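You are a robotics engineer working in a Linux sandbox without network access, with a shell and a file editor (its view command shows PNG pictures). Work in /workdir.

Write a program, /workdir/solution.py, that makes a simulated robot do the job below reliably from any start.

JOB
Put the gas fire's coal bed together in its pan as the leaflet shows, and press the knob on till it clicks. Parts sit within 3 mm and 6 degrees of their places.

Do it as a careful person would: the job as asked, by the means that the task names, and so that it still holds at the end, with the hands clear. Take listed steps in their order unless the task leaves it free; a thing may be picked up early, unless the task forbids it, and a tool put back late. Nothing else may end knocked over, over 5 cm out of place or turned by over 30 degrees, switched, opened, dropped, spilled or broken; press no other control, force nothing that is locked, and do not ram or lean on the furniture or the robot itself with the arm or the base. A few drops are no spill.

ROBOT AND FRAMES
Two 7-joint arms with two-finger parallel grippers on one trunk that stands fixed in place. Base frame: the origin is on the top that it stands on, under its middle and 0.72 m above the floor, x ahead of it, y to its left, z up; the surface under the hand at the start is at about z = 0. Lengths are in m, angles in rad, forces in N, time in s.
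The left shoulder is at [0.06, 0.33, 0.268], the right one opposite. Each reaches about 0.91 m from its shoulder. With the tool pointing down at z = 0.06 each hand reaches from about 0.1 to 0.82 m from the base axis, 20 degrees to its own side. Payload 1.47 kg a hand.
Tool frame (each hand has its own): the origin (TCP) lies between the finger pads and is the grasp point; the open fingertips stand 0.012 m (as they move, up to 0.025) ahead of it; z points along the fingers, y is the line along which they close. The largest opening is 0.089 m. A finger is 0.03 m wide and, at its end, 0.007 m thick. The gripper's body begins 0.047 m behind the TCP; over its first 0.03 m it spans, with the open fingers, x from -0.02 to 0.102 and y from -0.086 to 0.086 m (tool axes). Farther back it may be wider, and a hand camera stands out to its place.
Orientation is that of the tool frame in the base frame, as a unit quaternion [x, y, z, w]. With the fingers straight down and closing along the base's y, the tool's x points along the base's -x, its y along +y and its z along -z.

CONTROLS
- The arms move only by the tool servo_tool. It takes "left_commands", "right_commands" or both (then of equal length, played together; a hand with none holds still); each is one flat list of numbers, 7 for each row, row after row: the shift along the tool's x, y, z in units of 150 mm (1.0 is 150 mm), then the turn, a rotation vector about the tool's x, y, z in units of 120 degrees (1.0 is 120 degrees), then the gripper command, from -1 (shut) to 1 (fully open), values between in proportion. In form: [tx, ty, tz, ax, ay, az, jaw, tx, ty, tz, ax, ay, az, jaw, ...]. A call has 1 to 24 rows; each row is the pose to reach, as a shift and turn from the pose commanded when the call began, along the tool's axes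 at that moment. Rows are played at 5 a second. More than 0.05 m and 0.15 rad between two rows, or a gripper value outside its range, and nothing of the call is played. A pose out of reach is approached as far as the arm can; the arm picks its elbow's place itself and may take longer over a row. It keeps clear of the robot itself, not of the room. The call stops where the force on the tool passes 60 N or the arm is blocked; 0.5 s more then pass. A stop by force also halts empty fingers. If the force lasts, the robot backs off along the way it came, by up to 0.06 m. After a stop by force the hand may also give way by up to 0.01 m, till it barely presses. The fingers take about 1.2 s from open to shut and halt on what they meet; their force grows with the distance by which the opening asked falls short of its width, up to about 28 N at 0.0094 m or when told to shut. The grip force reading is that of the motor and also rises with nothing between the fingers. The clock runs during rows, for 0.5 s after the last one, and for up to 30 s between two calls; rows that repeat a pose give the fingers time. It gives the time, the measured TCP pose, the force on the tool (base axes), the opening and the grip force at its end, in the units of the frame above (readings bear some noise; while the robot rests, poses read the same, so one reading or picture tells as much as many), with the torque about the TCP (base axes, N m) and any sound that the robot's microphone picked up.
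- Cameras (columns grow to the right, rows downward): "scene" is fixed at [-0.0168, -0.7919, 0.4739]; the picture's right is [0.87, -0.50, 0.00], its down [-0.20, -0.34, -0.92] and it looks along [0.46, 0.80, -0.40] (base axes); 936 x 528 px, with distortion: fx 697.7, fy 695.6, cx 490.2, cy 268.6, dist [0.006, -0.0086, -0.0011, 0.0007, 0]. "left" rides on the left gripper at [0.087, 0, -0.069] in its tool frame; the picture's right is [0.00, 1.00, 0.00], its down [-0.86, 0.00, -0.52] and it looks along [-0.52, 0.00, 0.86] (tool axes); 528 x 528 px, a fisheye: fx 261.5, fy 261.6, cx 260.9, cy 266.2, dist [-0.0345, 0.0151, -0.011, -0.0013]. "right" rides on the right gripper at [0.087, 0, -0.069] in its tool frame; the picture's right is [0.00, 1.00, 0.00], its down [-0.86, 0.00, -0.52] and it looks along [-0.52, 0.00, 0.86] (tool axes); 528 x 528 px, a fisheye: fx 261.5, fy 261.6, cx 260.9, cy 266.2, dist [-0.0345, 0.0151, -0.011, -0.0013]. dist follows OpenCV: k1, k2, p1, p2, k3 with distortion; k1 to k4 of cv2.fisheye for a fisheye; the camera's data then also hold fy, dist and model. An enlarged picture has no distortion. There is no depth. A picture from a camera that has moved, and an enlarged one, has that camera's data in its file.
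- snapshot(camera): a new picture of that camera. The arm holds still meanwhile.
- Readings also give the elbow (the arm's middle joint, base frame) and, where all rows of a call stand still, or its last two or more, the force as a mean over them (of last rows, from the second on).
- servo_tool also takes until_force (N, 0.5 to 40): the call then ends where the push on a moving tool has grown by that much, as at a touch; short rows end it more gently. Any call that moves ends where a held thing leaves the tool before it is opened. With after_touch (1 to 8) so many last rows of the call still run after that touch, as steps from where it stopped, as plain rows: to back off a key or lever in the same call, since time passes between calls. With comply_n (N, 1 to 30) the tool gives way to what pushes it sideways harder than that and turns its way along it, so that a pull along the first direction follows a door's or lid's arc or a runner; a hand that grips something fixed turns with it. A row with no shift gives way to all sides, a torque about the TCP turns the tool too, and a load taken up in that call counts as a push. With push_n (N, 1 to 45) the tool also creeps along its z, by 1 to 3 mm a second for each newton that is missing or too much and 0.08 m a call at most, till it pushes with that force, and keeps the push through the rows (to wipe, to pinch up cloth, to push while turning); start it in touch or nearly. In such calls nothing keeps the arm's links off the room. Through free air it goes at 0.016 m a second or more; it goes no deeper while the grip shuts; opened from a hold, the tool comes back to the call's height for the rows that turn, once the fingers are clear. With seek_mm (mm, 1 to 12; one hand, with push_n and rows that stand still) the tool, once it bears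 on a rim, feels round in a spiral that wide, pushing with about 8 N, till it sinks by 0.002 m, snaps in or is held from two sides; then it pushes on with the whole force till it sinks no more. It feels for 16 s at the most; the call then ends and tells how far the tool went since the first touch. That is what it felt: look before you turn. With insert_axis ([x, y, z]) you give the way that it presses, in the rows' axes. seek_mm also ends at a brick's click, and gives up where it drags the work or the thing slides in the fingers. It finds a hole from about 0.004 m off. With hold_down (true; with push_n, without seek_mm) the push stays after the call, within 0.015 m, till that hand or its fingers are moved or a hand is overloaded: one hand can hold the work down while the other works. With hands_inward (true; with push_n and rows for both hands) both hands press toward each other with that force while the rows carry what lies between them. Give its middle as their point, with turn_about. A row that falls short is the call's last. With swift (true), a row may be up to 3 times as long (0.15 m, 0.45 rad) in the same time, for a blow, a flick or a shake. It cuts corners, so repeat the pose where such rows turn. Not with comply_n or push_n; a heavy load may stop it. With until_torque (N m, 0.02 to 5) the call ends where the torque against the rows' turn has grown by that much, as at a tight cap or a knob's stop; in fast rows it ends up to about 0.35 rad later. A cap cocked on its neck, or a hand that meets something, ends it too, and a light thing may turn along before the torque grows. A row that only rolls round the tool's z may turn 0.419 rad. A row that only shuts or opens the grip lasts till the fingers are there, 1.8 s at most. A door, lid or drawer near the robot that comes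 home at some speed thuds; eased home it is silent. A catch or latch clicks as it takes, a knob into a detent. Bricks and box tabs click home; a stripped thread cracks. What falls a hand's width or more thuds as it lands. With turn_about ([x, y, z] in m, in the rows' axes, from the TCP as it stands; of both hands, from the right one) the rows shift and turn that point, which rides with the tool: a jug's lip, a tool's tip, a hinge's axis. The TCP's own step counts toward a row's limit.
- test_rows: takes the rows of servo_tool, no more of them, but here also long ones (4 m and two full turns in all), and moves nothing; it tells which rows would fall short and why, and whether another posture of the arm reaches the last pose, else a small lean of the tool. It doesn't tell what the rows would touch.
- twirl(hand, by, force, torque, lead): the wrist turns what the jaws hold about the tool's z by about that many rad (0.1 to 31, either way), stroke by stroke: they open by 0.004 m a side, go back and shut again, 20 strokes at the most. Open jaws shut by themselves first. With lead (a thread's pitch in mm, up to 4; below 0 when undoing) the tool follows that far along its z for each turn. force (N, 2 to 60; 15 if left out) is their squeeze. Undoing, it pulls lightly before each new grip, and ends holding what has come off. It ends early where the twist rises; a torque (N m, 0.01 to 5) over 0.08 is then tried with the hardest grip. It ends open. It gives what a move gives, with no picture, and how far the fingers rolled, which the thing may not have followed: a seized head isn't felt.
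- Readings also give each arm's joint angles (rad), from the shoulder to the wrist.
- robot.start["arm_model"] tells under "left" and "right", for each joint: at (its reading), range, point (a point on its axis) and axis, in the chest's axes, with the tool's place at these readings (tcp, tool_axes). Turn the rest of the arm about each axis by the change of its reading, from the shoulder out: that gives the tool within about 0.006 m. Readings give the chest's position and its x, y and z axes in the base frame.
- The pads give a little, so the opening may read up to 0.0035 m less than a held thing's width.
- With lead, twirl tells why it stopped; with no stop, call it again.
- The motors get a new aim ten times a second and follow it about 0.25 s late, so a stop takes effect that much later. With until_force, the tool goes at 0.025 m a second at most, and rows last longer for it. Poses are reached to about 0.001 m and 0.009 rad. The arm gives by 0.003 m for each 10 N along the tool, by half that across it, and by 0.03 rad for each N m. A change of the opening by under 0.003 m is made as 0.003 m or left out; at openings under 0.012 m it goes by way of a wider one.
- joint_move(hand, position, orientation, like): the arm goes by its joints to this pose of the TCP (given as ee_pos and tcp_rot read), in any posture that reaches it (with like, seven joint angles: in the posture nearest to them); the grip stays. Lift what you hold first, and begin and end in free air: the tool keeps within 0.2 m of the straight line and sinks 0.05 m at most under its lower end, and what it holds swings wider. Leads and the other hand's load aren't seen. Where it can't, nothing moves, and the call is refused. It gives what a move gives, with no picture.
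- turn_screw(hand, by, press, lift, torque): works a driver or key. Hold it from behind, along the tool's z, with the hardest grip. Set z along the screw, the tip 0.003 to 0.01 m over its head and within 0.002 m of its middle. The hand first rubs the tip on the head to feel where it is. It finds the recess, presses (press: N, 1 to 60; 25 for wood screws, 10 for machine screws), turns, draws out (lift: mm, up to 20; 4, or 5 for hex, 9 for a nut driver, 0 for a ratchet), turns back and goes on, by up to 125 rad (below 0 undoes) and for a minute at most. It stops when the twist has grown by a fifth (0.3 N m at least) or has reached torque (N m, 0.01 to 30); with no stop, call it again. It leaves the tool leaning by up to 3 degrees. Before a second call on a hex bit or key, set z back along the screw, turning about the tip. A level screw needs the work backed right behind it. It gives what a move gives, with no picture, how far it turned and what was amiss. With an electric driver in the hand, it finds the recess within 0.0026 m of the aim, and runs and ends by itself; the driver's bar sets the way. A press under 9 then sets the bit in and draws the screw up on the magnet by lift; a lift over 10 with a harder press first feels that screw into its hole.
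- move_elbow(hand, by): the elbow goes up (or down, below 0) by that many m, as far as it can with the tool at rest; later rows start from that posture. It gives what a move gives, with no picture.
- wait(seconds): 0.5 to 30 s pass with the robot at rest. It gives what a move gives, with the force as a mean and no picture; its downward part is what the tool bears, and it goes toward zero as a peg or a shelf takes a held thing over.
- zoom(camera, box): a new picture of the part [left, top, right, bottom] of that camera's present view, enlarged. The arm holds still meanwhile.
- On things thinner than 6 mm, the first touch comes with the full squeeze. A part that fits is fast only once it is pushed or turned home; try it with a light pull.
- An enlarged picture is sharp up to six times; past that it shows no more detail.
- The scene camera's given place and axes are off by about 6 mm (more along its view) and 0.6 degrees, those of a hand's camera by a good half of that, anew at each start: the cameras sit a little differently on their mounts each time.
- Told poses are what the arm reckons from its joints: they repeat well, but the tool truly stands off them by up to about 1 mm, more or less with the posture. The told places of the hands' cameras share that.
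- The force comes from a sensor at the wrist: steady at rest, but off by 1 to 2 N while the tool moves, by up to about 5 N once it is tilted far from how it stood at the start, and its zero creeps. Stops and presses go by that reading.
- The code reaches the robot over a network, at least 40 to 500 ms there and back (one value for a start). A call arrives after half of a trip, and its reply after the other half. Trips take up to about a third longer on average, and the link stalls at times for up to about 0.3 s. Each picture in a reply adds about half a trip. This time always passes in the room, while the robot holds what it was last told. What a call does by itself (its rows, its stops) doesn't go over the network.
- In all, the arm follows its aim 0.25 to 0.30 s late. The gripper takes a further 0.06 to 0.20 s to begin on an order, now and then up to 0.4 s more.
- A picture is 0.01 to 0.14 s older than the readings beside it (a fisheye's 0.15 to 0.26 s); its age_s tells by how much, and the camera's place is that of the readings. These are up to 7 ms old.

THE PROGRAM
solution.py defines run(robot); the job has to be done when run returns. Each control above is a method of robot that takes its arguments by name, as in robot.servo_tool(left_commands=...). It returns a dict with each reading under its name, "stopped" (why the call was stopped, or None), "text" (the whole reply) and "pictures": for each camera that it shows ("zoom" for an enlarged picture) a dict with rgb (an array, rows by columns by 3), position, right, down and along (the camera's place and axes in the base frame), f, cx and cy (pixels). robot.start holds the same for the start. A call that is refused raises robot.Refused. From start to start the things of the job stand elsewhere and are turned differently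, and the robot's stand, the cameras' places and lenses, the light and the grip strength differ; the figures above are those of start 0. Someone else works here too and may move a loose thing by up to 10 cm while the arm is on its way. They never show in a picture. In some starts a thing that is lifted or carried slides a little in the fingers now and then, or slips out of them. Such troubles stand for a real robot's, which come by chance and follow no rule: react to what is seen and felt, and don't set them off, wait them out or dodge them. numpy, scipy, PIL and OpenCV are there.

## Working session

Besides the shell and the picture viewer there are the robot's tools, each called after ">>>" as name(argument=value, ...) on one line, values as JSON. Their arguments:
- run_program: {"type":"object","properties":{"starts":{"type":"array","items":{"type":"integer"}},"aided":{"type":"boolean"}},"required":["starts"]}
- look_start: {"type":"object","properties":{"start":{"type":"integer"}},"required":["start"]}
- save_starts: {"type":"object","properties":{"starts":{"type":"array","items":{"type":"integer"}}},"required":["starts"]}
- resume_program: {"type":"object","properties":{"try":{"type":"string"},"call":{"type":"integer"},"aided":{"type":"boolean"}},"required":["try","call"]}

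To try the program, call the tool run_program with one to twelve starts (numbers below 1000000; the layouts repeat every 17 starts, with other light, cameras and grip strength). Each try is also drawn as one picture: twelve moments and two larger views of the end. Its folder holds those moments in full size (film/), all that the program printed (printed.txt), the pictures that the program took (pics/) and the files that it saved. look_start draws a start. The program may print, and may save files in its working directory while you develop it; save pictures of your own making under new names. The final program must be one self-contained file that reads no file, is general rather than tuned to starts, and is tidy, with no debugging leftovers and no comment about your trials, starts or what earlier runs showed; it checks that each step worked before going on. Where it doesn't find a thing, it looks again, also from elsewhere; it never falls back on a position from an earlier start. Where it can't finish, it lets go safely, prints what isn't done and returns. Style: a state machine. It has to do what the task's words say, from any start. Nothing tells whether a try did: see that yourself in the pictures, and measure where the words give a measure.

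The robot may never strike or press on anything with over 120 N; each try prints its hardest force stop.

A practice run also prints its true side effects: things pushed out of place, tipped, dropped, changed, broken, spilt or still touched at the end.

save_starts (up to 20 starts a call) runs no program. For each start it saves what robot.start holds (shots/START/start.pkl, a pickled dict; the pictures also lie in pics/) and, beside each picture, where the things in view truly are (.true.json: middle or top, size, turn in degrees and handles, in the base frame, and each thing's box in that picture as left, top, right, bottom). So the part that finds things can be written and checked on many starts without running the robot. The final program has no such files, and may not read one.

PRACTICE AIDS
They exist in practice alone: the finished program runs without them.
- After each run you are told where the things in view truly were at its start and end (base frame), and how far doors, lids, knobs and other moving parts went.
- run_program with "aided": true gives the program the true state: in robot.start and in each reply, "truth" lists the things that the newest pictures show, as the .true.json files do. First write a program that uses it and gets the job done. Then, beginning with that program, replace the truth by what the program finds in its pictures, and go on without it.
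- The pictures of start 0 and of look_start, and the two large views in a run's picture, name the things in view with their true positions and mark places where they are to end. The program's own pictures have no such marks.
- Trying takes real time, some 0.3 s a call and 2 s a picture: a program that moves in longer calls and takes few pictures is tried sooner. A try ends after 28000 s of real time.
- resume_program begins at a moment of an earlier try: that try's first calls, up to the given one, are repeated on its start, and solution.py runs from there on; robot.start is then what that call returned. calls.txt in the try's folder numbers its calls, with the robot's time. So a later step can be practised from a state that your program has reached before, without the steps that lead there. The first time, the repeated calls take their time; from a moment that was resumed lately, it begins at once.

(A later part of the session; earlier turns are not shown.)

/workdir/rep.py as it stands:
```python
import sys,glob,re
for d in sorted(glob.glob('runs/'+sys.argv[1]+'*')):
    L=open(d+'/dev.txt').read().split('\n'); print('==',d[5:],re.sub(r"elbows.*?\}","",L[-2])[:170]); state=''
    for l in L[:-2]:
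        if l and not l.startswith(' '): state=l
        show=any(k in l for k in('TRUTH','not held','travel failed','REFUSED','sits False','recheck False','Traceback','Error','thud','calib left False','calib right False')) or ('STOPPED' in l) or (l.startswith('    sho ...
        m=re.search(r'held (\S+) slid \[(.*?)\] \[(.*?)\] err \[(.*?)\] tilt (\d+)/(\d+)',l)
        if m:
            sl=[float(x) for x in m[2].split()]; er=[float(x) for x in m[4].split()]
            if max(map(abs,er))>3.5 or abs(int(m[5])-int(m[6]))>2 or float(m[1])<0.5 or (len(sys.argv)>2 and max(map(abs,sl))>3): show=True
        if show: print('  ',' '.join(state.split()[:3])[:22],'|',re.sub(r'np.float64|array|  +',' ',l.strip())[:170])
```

```bash
cd /workdir && ls && wc -l src/*.py devlog.py rep.py dev.py && cat build.sh && python rep.py 014 | head -150
```

```text
aided1.py
build.sh
cal1.pkl
cal1.py
cal2.py
cal3.py
cal4.py
cal5.py
coal1.py
coal2.py
coal_22.pkl
coal_23.pkl
coal_24.pkl
coal_25.pkl
coal_26.pkl
coal_27.pkl
coal_28.pkl
coal_29.pkl
coal_30.pkl
coal_31.pkl
coal_32.pkl
coal_33.pkl
coal_34.pkl
coal_35.pkl
coal_36.pkl
coal_37.pkl
coal_38.pkl
coal_39.pkl
coal_40.pkl
coal_41.pkl
coal_42.pkl
coal_43.pkl
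coalsil.pkl
col.py
dev.py
dev.txt
devlog.py
explib.py
fing.py
layouts.pkl
leaf1.py
lsheet.py
mont.py
mountR.pkl
mounts.pkl
pics
reach.py
rel.pkl
rep.py
runs
sheet.py
shots
solution.py
src
start0
t1.py
t2.py
t3.py
t4.py
tab.py
v
  143 src/a_geom.py
  202 src/b_kit.py
  176 src/c_view.py
  190 src/d_find.py
  155 src/e_arm.py
  119 src/f_plan.py
  202 src/g_scene.py
  314 src/h_job.py
   71 devlog.py
   11 rep.py
   69 dev.py
 1652 total
cd /workdir; cat src/[a-h]_*.py devlog.py > solution.py; python -m pyflakes solution.py 2>/dev/null; python -c "import solution"
== 014_start115 END there is no way to take the valve knob to its place calls 356 pics 70 t 660 cpu 79  {'grasp': 8, 'insert': 9, 'feel_in': 0, 'lost': 0, 'look_again': 0, 'press': 0}
   insert burner plaque | short 9.7 pan err [-0.7 0.1 -2.1] tilt 0/0 dyaw 0
   grasp brass fret | held 0.90 slid [ 0. -0.3 0.5] [ 0.1 -1.2 -0.3] err [ 0.7 1.7 -3.6] tilt 1/0 dyaw -0
   align brass fret | held 0.92 slid [ 0.1 -0.2 0.4] [0.1 1.1 0.2] err [ 0.6 0.5 -4.4] tilt 1/1 dyaw -1
== 014_start117 END no side cheek was found calls 530 pics 114 t 945 cpu 75  {'grasp': 3, 'insert': 4, 'feel_in': 1, 'lost': 0, 'look_again': 0, 'press': 0}
   insert burner plaque | short 9.9 pan err [ 0.6 -0.5 -0.6] tilt 0/0 dyaw 0
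   insert burner plaque | short 9.9 pan err [ 0.6 -0.3 -0.4] tilt 0/0 dyaw 0
   check burner plaque | sits False ( (0.4),  (0.92),  ([ -1.7, -10.8, 1. ]), 3.7, 2) err [ 0.2 -0.2 0.9] tilt 2/0 dyaw -1
== 014_start118 END the side cheek was not found again calls 330 pics 70 t 531 cpu 57  {'grasp': 4, 'insert': 4, 'feel_in': 1, 'lost': 1, 'look_again': 1, 'press': 0}
   insert coal support | short 8.3 pan err [-2.5 0.9 -1. ] tilt 0/0 dyaw 1
   insert coal support | short 8.7 pan err [-2.2 0.8 -1.1] tilt 0/0 dyaw 1
   feel_in coal support | STOPPED call 170 stopped in row 4 (left hand): it sank and bears again, or is held from two sides; the commanded pose
   carry side cheek | STOPPED call 219 stopped in row 5 (left hand): the held thing left the tool; the commanded pose is now the measured o
   carry side cheek | travel failed left [ 0.42 -1.09 0.2 -0. -0. 0.66] [ 0.39 -0.53 0.14 -0. -0.01 0.42] call 219
   carry side cheek | not held 0.0
   look_again side cheek | TRUTH [([0.407, 0.378, 0.059], [0.014, 0.104, 0.1], -97.0, 0), ([0.303, -0.146, -0.002], [0.014, 0.104, 0.1], -67.0, 90)]
== 014_start119 END the right camera got no good view of the pan calls 67 pics 12 t 123 cpu 9  {'grasp': 0, 'insert': 0, 'feel_in': 0, 'lost': 0, 'look_again': 0, 'press': 0}
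   calibrate call 36 | calib right False [0. 0. 0.] [0. 0. 0.] err [-8. 10.5 6.7] tilt 0/0 dyaw 0
   calibrate call 36 | calib right False [0. 0. 0.] [0. 0. 0.] err [-8. 10.5 6.7] tilt 0/0 dyaw 0
== 014_start120 END the valve knob would not go into its place calls 532 pics 113 t 896 cpu 77  {'grasp': 9, 'insert': 8, 'feel_in': 0, 'lost': 1, 'look_again': 12, 'press': 0}
   grasp brass fret | STOPPED call 226 stopped in row 3 (left hand): the held thing left the tool; the commanded pose is now the measured o
   grasp brass fret | not held 0.0
   look_again brass fret | TRUTH [([0.387, -0.089, 0.036], [0.25, 0.01, 0.073], -100.0, 0)]
   approach moulded coal | recheck False err [-71.2 25.8 0. ] tilt 0/0 dyaw -3
   look_again moulded coa | TRUTH [([0.486, -0.014, 0.013], [0.047, 0.047, 0.042], -101.0, 0), ([0.535, -0.115, 0.013], [0.047, 0.047, 0.042], -9.0, 0), ([0.474, -0.184, 0.013], [0.047, 0.047, 0.042
   align moulded coal | held 0.83 slid [ 3.6 -1. -0.8] [-0.2 -4. -1.6] err [ 1. -0.1 1.1] tilt 3/12 dyaw 2
   align moulded coal | held 0.83 slid [ 4.6 -0.9 -0.8] [-0. -5.8 -1.7] err [ 1.1 -0.7 2.2] tilt 2/9 dyaw 2
   align moulded coal | held 0.85 slid [ 4.7 -0.5 0.8] [-0.4 -9.7 -1.1] err [ 0.8 -1. 0.3] tilt 4/7 dyaw 1
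   approach valve knob | recheck False err [-0.5 1.5 -2.2] tilt 0/0 dyaw 10
   look_again valve knob | TRUTH [([0.197, 0.348, 0.003], [0.034, 0.034, 0.022], 150.0, 0)]
   approach valve knob | recheck False err [-0.6 0.8 0.7] tilt 0/0 dyaw 116
   look_again valve knob | TRUTH [([0.197, 0.348, 0.003], [0.034, 0.034, 0.022], 150.0, 0)]
   approach valve knob | recheck False err [-0.5 0.8 0.3] tilt 0/0 dyaw 117
   look_again valve knob | TRUTH [([0.197, 0.348, 0.003], [0.034, 0.034, 0.022], 150.0, 0)]
   approach valve knob | recheck False err [-0.6 0.7 0.7] tilt 0/0 dyaw -149
   look_again valve knob | TRUTH [([0.197, 0.348, 0.003], [0.034, 0.034, 0.022], 150.0, 0)]
   approach valve knob | recheck False err [-0.5 0.8 0.6] tilt 0/0 dyaw 118
   look_again valve knob | TRUTH [([0.197, 0.348, 0.003], [0.034, 0.034, 0.022], 150.0, 0)]
   approach valve knob | recheck False err [-0.4 0.7 0.7] tilt 0/0 dyaw -150
   look_again valve knob | TRUTH [([0.197, 0.348, 0.003], [0.034, 0.034, 0.022], 150.0, 0)]
   approach valve knob | recheck False err [-0.4 0.6 0.4] tilt 0/0 dyaw -151
   look_again valve knob | TRUTH [([0.197, 0.348, 0.003], [0.034, 0.034, 0.022], 150.0, 0)]
   approach valve knob | recheck False err [-0.4 0.8 1. ] tilt 0/0 dyaw -152
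   look_again valve knob | TRUTH [([0.197, 0.348, 0.003], [0.034, 0.034, 0.022], 150.0, 0)]
   approach valve knob | recheck False err [-0.6 0.8 0.3] tilt 0/0 dyaw 119
   look_again valve knob | TRUTH [([0.197, 0.348, 0.003], [0.034, 0.034, 0.022], 150.0, 0)]
   approach valve knob | recheck False err [-0.4 0.8 0.9] tilt 0/0 dyaw 120
   look_again valve knob | TRUTH [([0.197, 0.348, 0.003], [0.034, 0.034, 0.022], 150.0, 0)]
== 014_start121 END ok calls 428 pics 83 t 592 cpu 60  {'grasp': 10, 'insert': 10, 'feel_in': 0, 'lost': 0, 'look_again': 1, 'press': 1}
   grasp coal support | recheck False err [-24.2 80.1 -0.9] tilt 0/0 dyaw -1
   look_again coal suppor | TRUTH [([0.267, 0.371, 0.017], [0.2, 0.05, 0.05], 14.0, 0)]
   insert coal support | short 8.5 pan err [ 0. 0.1 -1.3] tilt 0/0 dyaw -0
   align moulded coal | held 0.88 slid [ 1.8 -0.1 -0.3] [-0.7 -2.7 1.2] err [-0.2 -0.9 -0.8] tilt 0/3 dyaw -1
   align moulded coal | held 0.81 slid [ 1.8 -1. -1.6] [-1.7 -3.6 0.2] err [ 0. -0.1 -0.6] tilt 1/4 dyaw -0
== 014_start122 END ok calls 412 pics 81 t 698 cpu 75  {'grasp': 9, 'insert': 10, 'feel_in': 1, 'lost': 0, 'look_again': 1, 'press': 1}
   insert burner plaque | short 9.9 pan err [ 0. 1.3 -1.3] tilt 0/0 dyaw -0
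   insert burner plaque | short 10.3 pan err [ 0.5 1.5 -1.4] tilt 0/0 dyaw -0
   approach moulded coal | recheck False err [ 30.2 -49.5 -0.5] tilt 0/0 dyaw 2
   look_again moulded coa | TRUTH [([0.451, -0.087, 0.016], [0.047, 0.047, 0.042], -86.0, 0), ([0.501, -0.218, 0.016], [0.047, 0.047, 0.042], -1.0, 0), ([0.517, -0.32, 0.016], [0.047, 0.047, 0.042],
   grasp moulded coal | held 0.81 slid [ 2.8 -0.1 -2.1] [-0.5 -3.2 -0.3] err [-0.2 -0.3 0.1] tilt 4/0 dyaw -0
   align moulded coal | held 0.85 slid [ 3.4 -0.2 -2.4] [-1.3 -3.8 -1.6] err [-0.5 1.1 0.4] tilt 1/4 dyaw 0
   align moulded coal | held 0.82 slid [ 3.7 -0.2 -2.4] [-1.2 -4.1 -1.8] err [-0.9 1.5 0.8] tilt 0/5 dyaw 1
== 014_start123 END the moulded coal could not be carried to its place calls 452 pics 94 t 826 cpu 81  {'grasp': 9, 'insert': 8, 'feel_in': 0, 'lost': 0, 'look_again': 0, 'press': 0}
   check coal support | sits False ( (0.69),  (0.78),  ([ 0.3, -0.3, 4.4]), 0.4, 2) err [0.9 0.2 3.2] tilt 0/0 dyaw -0
   grasp brass fret | held 0.94 slid [-0.6 -0.3 3.1] [0.1 1.1 0.2] err [ 0.7 0.2 -3.9] tilt 1/0 dyaw -0
   align brass fret | held 0.91 slid [-0.4 -0.4 5.8] [0.1 2.6 0. ] err [ 0.7 -1.1 -6. ] tilt 1/1 dyaw 0
   align brass fret | held 0.88 slid [ 0.1 -0.4 6.6] [0.1 3.1 0.2] err [ 0.4 -1.2 -7.8] tilt 1/3 dyaw -1
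   align moulded coal | held 0.83 slid [ 0.9 0.4 -1.1] [1.8 3.3 3.4] err [ 0.4 0.2 -1.2] tilt 0/4 dyaw -4
   check moulded coal | sits False ( (0.72),  (0.82),  ([-1.9, 0.9, -3. ]), 3.1, 2) err [ 0.3 0.5 -0.6] tilt 3/0 dyaw -1
   carry moulded coal | travel failed left [ 0.69 -0.68 0.07 0.01 0. 1.45] [ 0.44 -0.19 0.13 0. -0. -1.53] call 447
   carry moulded coal | travel failed left [ 0.69 -0.68 0.07 0.01 0. 1.45] [ 0.44 -0.19 0.13 0. 0. -1.53] call 449
   finish moulded coal | travel failed left [ 0.69 -0.68 0.07 0.01 0. 1.45] [ 0.3 1. 0.34 0. 0. -0. ] call 451
== 014_start124 END there is no way to take the moulded coal to its place calls 439 pics 90 t 736 cpu 62  {'grasp': 10, 'insert': 8, 'feel_in': 0, 'lost': 1, 'look_again': 2, 'press': 0}
   check moulded coal | sits False ( (0.54),  (0.65),  ([-1.8, 0.4, -5. ]), 2.3, 2) err [ 0. 0.3 -2. ] tilt 2/0 dyaw -0
   align moulded coal | held 0.74 slid [ 3.1 -0.7 -2.9] [-0.3 -1.7 -2.2] err [-0.3 0.3 -0.7] tilt 1/7 dyaw 1
   align moulded coal | not held 0.0543
   look_again moulded coa | TRUTH [([0.469, -0.167, 0.078], [0.047, 0.047, 0.042], -89.0, 0), ([0.469, -0.102, 0.078], [0.047, 0.047, 0.042], -100.0, 0), ([0.532, -0.134, 0.012], [0.047, 0.047, 0.04
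   grasp moulded coal | recheck False err [-1.2 -0.3 2.7] tilt 0/64 dyaw -22
   look_again moulded coa | TRUTH [([0.469, -0.168, 0.078], [0.047, 0.047, 0.042], -89.0, 0), ([0.469, -0.104, 0.078], [0.047, 0.047, 0.042], -89.0, 0), ([0.532, -0.134, 0.012], [0.047, 0.047, 0.042
== 014_start125 END ok calls 376 pics 74 t 639 cpu 74  {'grasp': 9, 'insert': 9, 'feel_in': 0, 'lost': 0, 'look_again': 0, 'press': 1}
   align moulded coal | held 0.79 slid [ 0.9 -0.7 -0.6] [-2.6 -3.2 0.2] err [-0.2 -0.2 -0.6] tilt 1/4 dyaw -0
== 014_start126 END ok calls 444 pics 88 t 663 cpu 64  {'grasp': 12, 'insert': 9, 'feel_in': 0, 'lost': 2, 'look_again': 3, 'press': 1}
   grasp burner plaque | STOPPED call 100 stopped in row 3 (left hand): the held thing left the tool; the commanded pose is now the measured o
   grasp burner plaque | not held 0.0
   look_again burner plaq | TRUTH [([0.344, 0.278, 0.013], [0.2, 0.038, 0.026], -7.0, 0)]
   look_again burner plaq | TRUTH [([0.285, 0.28, 0.013], [0.2, 0.038, 0.026], -7.0, 0)]
   grasp burner plaque | STOPPED call 139 stopped in row 2 (left hand): the held thing left the tool; the commanded pose is now the measured o
   grasp burner plaque | not held 0.0
   look_again burner plaq | TRUTH [([0.285, 0.281, 0.013], [0.2, 0.038, 0.026], -6.0, 0)]
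== 014_start127 END ok calls 585 pics 120 t 798 cpu 85  {'grasp': 13, 'insert': 15, 'feel_in': 1, 'lost': 0, 'look_again': 0, 'press': 1}
   insert burner plaque | short 9.8 pan err [ 0.4 -0.5 -1.4] tilt 0/0 dyaw 0
   insert burner plaque | short 9.9 pan err [ 0.3 -0.1 -1.6] tilt 0/0 dyaw 0
   feel_in burner plaque | STOPPED call 150 stopped in row 4 (left hand): it sank and bears again, or is held from two sides; the commanded pose
   align moulded coal | held 0.86 slid [ 0.2 0.1 -1.2] [-0.2 3.3 -0.1] err [ 0.5 0.5 -0.8] tilt 0/3 dyaw 0
   check moulded coal | sits False ( (0.76),  (0.86),  ([ 1. , 1.2, -3.9]), 0.7, 2) err [-0.2 -0.2 -0.6] tilt 0/0 dyaw -0
   align moulded coal | held 0.84 slid [ 1. 0.5 -1.4] [ 1.6 -2.6 0.4] err [-0.6 -0. -0.6] tilt 1/4 dyaw -0
   check moulded coal | sits False ( (0.73),  (0.83),  ([-0.4, 0.6, -4.1]), 1.3, 2) err [ 0.2 -0.1 -0.5] tilt 1/0 dyaw -0
   check moulded coal | sits False ( (0.74),  (0.85),  ([ 0.7, 0.8, -4. ]), 2.0, 2) err [ 0.7 -0.1 -0.5] tilt 2/0 dyaw 0
   check moulded coal | sits False ( (0.74),  (0.84),  ([-0.8, -0.2, -4. ]), 0.8, 2) err [-0. 0.1 -0.6] tilt 1/0 dyaw 0
   insert valve knob | short 11.0 pan err [-0.5 -0.4 1.5] tilt 0/0 dyaw 0
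```

```bash
cd /workdir && cat src/a_geom.py src/b_kit.py
```

```text
import collections
import functools
import itertools
import math

import cv2
import numpy as np
from scipy.spatial import ConvexHull
from scipy.spatial.transform import Rotation

MM = 0.001
UP = np.array([0.0, 0.0, 1.0])


# ---------------------------------------------------------------- poses

def pose(t=(0, 0, 0), rotvec=(0, 0, 0)):
    T = np.eye(4)
    T[:3, :3] = cv2.Rodrigues(np.asarray(rotvec, float))[0]
    T[:3, 3] = t
    return T


def flat(x, y, z, yaw):
    return pose((x, y, z), (0, 0, yaw))


def inv(T):
    out = np.eye(4)
    out[:3, :3] = T[:3, :3].T
    out[:3, 3] = -T[:3, :3].T @ T[:3, 3]
    return out


def apply(T, P):
    return np.asarray(P, float) @ T[:3, :3].T + T[:3, 3]


def rotvec_of(T):
    return Rotation.from_matrix(T[:3, :3]).as_rotvec()


def yaw_of(T):
    return math.atan2(T[1, 0], T[0, 0])


def lean_of(T):
    return math.acos(float(np.clip(T[2, 2], -1, 1)))


def wrap(a, period=2 * math.pi):
    return (a + period / 2) % period - period / 2


def shifted(T, d):
    out = T.copy()
    out[:3, 3] += d
    return out


def nudged(T, x, about):
    """T shifted by x[:3] and turned by x[3:6] about a point, all in the frame that T is given in."""
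    return pose(about + x[:3], x[3:6]) @ shifted(T, -about)


def mm(length):
    return round(length / MM)


def unit(v):
    v = np.asarray(v, float)
    return v / (np.linalg.norm(v, axis=-1, keepdims=True) + 1e-12)


# ---------------------------------------------------------------- shapes

def box(x, y, z):
    """Corners of a box; each argument is a (low, high) pair in mm."""
    return np.array([[a, b, c] for a in x for b in y for c in z], float) * MM


def ring(radius, z, x=0.0, y=0.0, n=24):
    a = np.arange(n) * 2 * math.pi / n
    return np.c_[x + radius * np.cos(a), y + radius * np.sin(a), np.full(n, float(z))] * MM


def rectangle(x, y, z):
    return np.array([[x[0], y[0], z], [x[1], y[0], z], [x[1], y[1], z], [x[0], y[1], z]], float) * MM


class Shape:
    """A rigid thing as convex solids and as points along the edges that a camera can see."""

    def __init__(self, spacing=3.0):
        self.spacing = spacing * MM
        self.solids = []
        self.corners = np.zeros((0, 3))
        self.edges = np.zeros((0, 14))

    def edge(self, a, b, face_a, face_b, outline_only, weight):
        length = np.linalg.norm(b - a)
        n = max(1, round(length / self.spacing))
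        t = (np.arange(n)[:, None] + 0.5) / n
        rest = np.r_[(b - a) / length, face_a, face_b, outline_only, weight * min(1.0, length / self.spacing)]
        self.edges = np.vstack([self.edges, np.c_[a + t * (b - a), np.tile(rest, (n, 1))]])

    def solid(self, points, weight=1.0, crease=0.6):
        """Add a convex solid. Edges flatter than `crease` rad count only where they form the outline."""
        hull = ConvexHull(points)
        self.solids.append((points[hull.vertices], np.unique(hull.equations.round(7), axis=0)))
        self.corners = np.vstack([self.corners, points[hull.vertices]])
        for i, (triangle, others) in enumerate(zip(hull.simplices, hull.neighbors)):
            for k, j in enumerate(others):
                face_a, face_b = hull.equations[i, :3], hull.equations[j, :3]
                if j > i and face_a @ face_b < 0.9999 and weight > 0:
                    a, b = points[np.delete(triangle, k)]
                    self.edge(a, b, face_a, face_b, face_a @ face_b > math.cos(crease), weight)
        return self

    def mark(self, points, weight=1.0, pocket=False):
        """Add a closed line on a top face. The rim of a pocket counts only where it hides the pocket's wall."""
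        for a, b in zip(points, np.roll(points, -1, axis=0)):
            wall = unit(np.cross(UP, b - a))
            wall *= np.sign(wall @ (points.mean(axis=0) - a))
            self.edge(a, b, UP, wall if pocket else UP, pocket, weight)
        return self

    def depth_of(self, points):
        """How deep each point (own frame) lies inside the solids; below 0 outside."""
        return np.max([-(points @ planes[:, :3].T + planes[:, 3]).max(axis=1) for _, planes in self.solids], axis=0)

    def hides(self, eye, points, grow=0.0):
        """Which points (own frame) are hidden from the eye by the solids, grown by so many m."""
        hidden = np.zeros(len(points), bool)
        for _, planes in self.solids:
            at_eye = planes[:, :3] @ eye + planes[:, 3] - grow
            at_point = points @ planes[:, :3].T + planes[:, 3] - grow
            with np.errstate(divide="ignore", invalid="ignore"):
                cut = at_eye / (at_eye - at_point)
            enter = np.where((at_eye > 0) & (at_point <= 0), cut, 0.0).max(axis=1)
            leave = np.where((at_eye <= 0) & (at_point > 0), cut, 1.0).min(axis=1)
            hidden |= (enter < leave) & ~((at_eye > 0) & (at_point > 0)).any(axis=1)
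        return hidden


# ---------------------------------------------------------------- the kit (sizes in mm)

def block(half_x, half_y, height, bevel=0.3):
    return box((bevel - half_x, half_x - bevel), (bevel - half_y, half_y - bevel), (0, height - bevel))


def pan_shape():
    shape = Shape(4).solid(block(145, 85, 34))
    shape.solid(box((-205, -145), (-75, 60), (0, 5)), 0.3)
    shape.solid(box((-194, -162), (-65, -25), (5, 34)), 0.7)
    shape.solid(np.vstack([ring(11, z, -178, -45, 16) for z in (34, 44)]), 0.3)
    shape.solid(np.vstack([ring(4, z, -178, -45, 8) for z in (44, 57)]), 0.0)
    shape.solid(box((-183, -173), (-25, 40), (5, 24)), 0.0)
    pockets = [((-102, 102), (15.5, 69.5)), ((-102, 102), (-38.5, 3.5)), ((113, 131), (-38, 70)),
               ((-131, -113), (-38, 70)), ((80, 100), (-73.5, -59.5)), ((-100, -80), (-73.5, -59.5))]
    for x, y in pockets:
        shape.mark(rectangle(x, y, 34), 0.7, pocket=True)
    return shape


def leaflet_shape():
    board = [[x, y + d, z] for x in (-210, 210) for y, z in ((-96, 2), (54, 265)) for d in (0, 3)]
    shape = Shape(10).solid(np.array(board) * MM)
    shape.solid(box((-210, 210), (-92, 96), (0, 3)), 0.0)
    prop = [[x, y, z] for x in (-190, 190) for y, z in ((-88, 3), (50, 3), (20, 190))]
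    return shape.solid(np.array(prop) * MM, 0.0)


def support_shape():
    shape = Shape().solid(block(100, 25, 50, 0.4))
    for x in (-64, 0, 64):
        shape.mark(ring(15.4, 50, x), 0.8, pocket=True)
    return shape


def cheek_shape():
    outline = ((-51.7, 0), (51.7, 0), (51.7, 99.7), (20, 99.7), (-51.7, 48))
    shape = Shape().solid(np.array([[x, y, z] for x in (-6.8, 6.8) for y, z in outline]) * MM, crease=0.5)
    shape.edges[np.abs(shape.edges[:, 3]) > 0.9, 13] *= 3
    return shape


def fret_shape():
    shape = Shape()
    for z in ((16.2, 23.8), (50.2, 59.8)):
        shape.solid(box((-124.8, 124.8), (-4.8, 4.8), z))
    for side in (-1, 1):
        shape.solid(box((82 * side, 98 * side), (-4.8, 4.8), (0, 16)), 0.5)
        finial = [ring(r, z, 117 * side, n=12) for r, z in ((3, 60), (5, 65), (1, 73))]
        shape.solid(np.vstack(finial), 1.0, crease=3)
    return shape


def coal_shape():
    lump = [[18.9, 13.2, 13.5], [23.4, -0.6, 14.1], [-5.1, 22.3, 15.3], [11.7, -19.7, 15.4], [-20.4, 10.9, 15.5],
            [-23.1, -1.4, 15.8], [-7.9, -21.5, 17.8], [-10.0, -21.0, 19.1], [22.1, -7.1, 26.6], [-22.0, 7.0, 27.2],
            [-1.7, 22.7, 28.4], [0.2, 22.9, 28.7], [-2.9, -22.9, 29.1], [-19.3, -12.8, 29.2], [-19.9, -11.2, 30.0],
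            [20.1, 11.1, 30.0], [-4.5, -22.3, 30.7], [-13.2, 0.7, 37.4], [15.3, -2.5, 37.9], [9.0, 10.5, 39.1],
            [14.3, 0.4, 39.3], [-2.5, -14.6, 40.4], [-6.7, 11.9, 40.9], [-3.5, -12.5, 42.0]]
    shape = Shape(1.5).solid(np.vstack([np.array(lump) * MM, ring(12, 8, n=8)]), crease=3)
    return shape.solid(np.vstack([ring(12, z, n=12) for z in (0, 8)]), 0.5, crease=3)


def knob_shape():
    body = np.vstack([ring(17, 0), ring(17.4, 3), ring(17.4, 19), ring(15, 22)])
    return Shape(1.5).solid(body, 0.6, crease=3).mark(ring(11.4, 22.5), 1.5)


class Kind:
    """A sort of thing. `turns` tells in how many turns about its upright it is the same (0: in any).

    Parts also have their `width` between the fingers, the `depth` of their seat, and `grips`:
    the fingertips' middle in the part's frame (mm), the camera's heading and the tool's lean (degrees)."""

    def __init__(self, name, shape, turns=0, paints=(), width=0, depth=0, grips=()):
        self.name, self.shape, self.turns, self.paints = name, shape, turns, paints
        self.width, self.depth, self.grips = width * MM, depth * MM, grips
        low, high = shape.corners.min(axis=0), shape.corners.max(axis=0)
        self.middle = (low + high) / 2
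        self.radius = np.linalg.norm(shape.corners - self.middle, axis=1).max()
        self.bulk = Shape().solid(shape.corners, 0.0)
        points = np.random.default_rng(0).uniform(low, high, (3000, 3))
        self.inner = points[shape.depth_of(points) > 3 * MM][:32]


def grips(points, headings, leans):
    return [(point, heading, lean) for point in points for heading in headings for lean in leans]


# Log brightness, red against blue and green against both, beside the gripper's grey; then their spreads.
PAPER = ((-0.05, 0.03, 0.00), (0.25, 0.10, 0.05))
STEEL = ((-0.40, -0.01, 0.00), (0.25, 0.10, 0.04))
SLATE = ((-0.65, 0.00, -0.01), (0.27, 0.10, 0.04))
BLACK = ((-1.25, 0.02, 0.00), (0.25, 0.11, 0.05))
CREAM = ((-0.15, 0.22, 0.05), (0.28, 0.10, 0.04))
CARD = ((-0.28, 0.28, 0.06), (0.30, 0.10, 0.05))
BRICK = ((-0.93, 0.54, -0.07), (0.30, 0.16, 0.07))
BRASS = ((-0.40, 0.90, 0.27), (0.50, 0.30, 0.11))

ALL_ROUND = range(0, 360, 15)
PAN = Kind("burner pan", pan_shape(), 1, [STEEL])
LEAFLET = Kind("leaflet", leaflet_shape(), 1, [PAPER])
RACK = Kind("cheek rack", Shape().solid(block(55, 65, 22)), 2, [CARD, BRICK])
STAND = Kind("fret stand", Shape().solid(block(110, 25, 22)), 2, [CARD, BRASS])
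PLAQUE = Kind("burner plaque", Shape().solid(block(100, 19, 26)), 2, [CREAM], 38, 10,
              grips([(x, 0, 14) for x in (0, -25, 25, -50, 50)], (0, 180), (0, -15)))
SUPPORT = Kind("coal support", support_shape(), 2, [SLATE], 50, 10,
               grips([(x, 0, 27) for x in (0, -20, 20)], (0, 180), (0, -15)))
CHEEK = Kind("side cheek", cheek_shape(), 1, [BRICK], 14, 16, grips([(0, 14, 62)], (90, 270), (0, -15, 15, 25)))
FRET = Kind("brass fret", fret_shape(), 2, [BRASS], 10, 16, [((18, 0, 41), 0, 10), ((-18, 0, 41), 180, 10)])
COAL = Kind("moulded coal", coal_shape(), 0, [BLACK], 46, 8, grips([(0, 0, 11)], ALL_ROUND, (0, -20)))
KNOB = Kind("valve knob", knob_shape(), 0, [BLACK, BRASS], 34, 14,
            grips([(0, 0, 5)], ALL_ROUND, (0, -20, 15, 25, 32)))

# The holders that parts come in, with their places there; and all pairs of things of which one sits in the other.
HOLDERS = {CHEEK: (RACK, [flat(x, 0, 0.008, yaw) for x in (-0.03, 0.03) for yaw in (0, math.pi)]),
           FRET: (STAND, [flat(0, 0, 0.008, 0)])}
SOCKETS = [{RACK, CHEEK}, {STAND, FRET}, {SUPPORT, COAL}] + [{PAN, kind} for kind in (PLAQUE, SUPPORT, CHEEK, FRET, KNOB)]

# The leaflet's steps in their order: the part, and where its foot sits in the pan's frame.
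STEPS = [(kind, pose(np.array(foot) * MM)) for kind, foot in (
    (PLAQUE, (0, -17.5, 24)), (SUPPORT, (0, 42.5, 24)), (CHEEK, (-122, 16, 18)), (CHEEK, (122, 16, 18)),
    (FRET, (0, -66.5, 18)), (COAL, (0, 42.5, 66)), (COAL, (-64, 42.5, 66)), (COAL, (64, 42.5, 66)),
    (KNOB, (-178, -45, 44)))]


class Thing:
    """A thing at its pose. `score` tells how well the pictures bore that out, from 0 to 1."""

    def __init__(self, kind, where, score=0.0):
        self.kind, self.pose, self.score = kind, where, score

    @property
    def middle(self):
        return apply(self.pose, self.kind.middle)

    def gap(self, points):
        """A lower bound of the distance from these points to the thing; below 0 inside it."""
        own = apply(inv(self.pose), points)
        far = np.linalg.norm(own - self.kind.middle, axis=1) - self.kind.radius
        own = own[far < 0.04]
        if not len(own):
            return far.min()
        return -(self.kind.bulk if self.kind is FRET else self.kind.shape).depth_of(own).max()


# ---------------------------------------------------------------- the hand (tool frame)

FULL_OPENING = 0.0889
TOOL_DOWN = np.diag([1.0, -1.0, -1.0, 1.0])


def fingertip(opening):
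    """How far the fingertips stand ahead of the TCP; the fingers swing on links."""
    return math.sqrt(0.055 ** 2 - (0.035465 - (FULL_OPENING - opening) / 2) ** 2) - 0.030039


def tool_pose(point, heading, lean=0.0):
    """The tool pointing down with its camera toward `heading`; a positive lean brings the camera lower."""
    return flat(*point, heading) @ pose(rotvec=(0, lean, 0)) @ TOOL_DOWN


FINGER_BACK = ((7, 0), (7, 9), (8, 18), (13, 24), (15, 36), (21, 44), (29, 51), (37, 58), (42, 70))


@functools.lru_cache(maxsize=None)
def hand_points(opening_mm):
    """Points on the fingers, and points on the rest of the hand."""
    half, tip = opening_mm / 2, fingertip(opening_mm * MM) / MM
    outline = FINGER_BACK + ((0, 0), (0, 12), (0, 24))
    fingers = [[x, side * (half + out), tip - back]
               for side in (-1, 1) for x in (-15, -5, 5, 15) for out, back in outline]
    body = [[x, y, -47] for x in np.linspace(-30, 30, 6) for y in np.linspace(-55, 55, 10)]
    body += [[x, y, z] for z in (-70, -100, -130) for x in (-38, 0, 38) for y in (-58, -29, 0, 29, 58)]
    camera = [[x, y, z] for x, z in ((50, -80), (62, -72), (74, -64), (86, -58), (98, -52), (106, -64), (112, -78))
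              for y in (-14, 0, 14)]
    wrist = np.vstack([ring(52, z, n=12) for z in (-160, -200, -240, -280)])
    return np.array(fingers) * MM, np.vstack([np.array(body + camera) * MM, wrist])


@functools.lru_cache(maxsize=None)
def hand_screen(opening_mm):
    """What the hand hides from its own camera."""
    half, tip = opening_mm / 2, fingertip(opening_mm * MM) / MM
    shape = Shape().solid(box((-36, 36), (-58, 58), (-150, -51)), 0.0)
    for side in (-1, 1):
        for outline in (((0, 0), (8, 0), (15, 24), (15, 38), (0, 38)), ((0, 36), (17, 36), (44, 62), (-8, 80))):
            points = [[x, side * (half + out), tip - back] for x in (-16, 16) for out, back in outline]
            shape.solid(np.array(points) * MM, 0.0)
    return shape


def open_fingers():
    """The outline of the fully opened fingers' ends."""
    shape = Shape(1.0)
    for side in (-1, 1):
        shape.solid(box((-15, 15), (46.4 * side, 51.4 * side), (-30, 12)), crease=3)
        shape.solid(box((-14, 14), (44.4 * side, 46.4 * side), (-30, 11)), crease=3)
    shape.edges = shape.edges[shape.edges[:, 2] > -4 * MM]
    return shape
```

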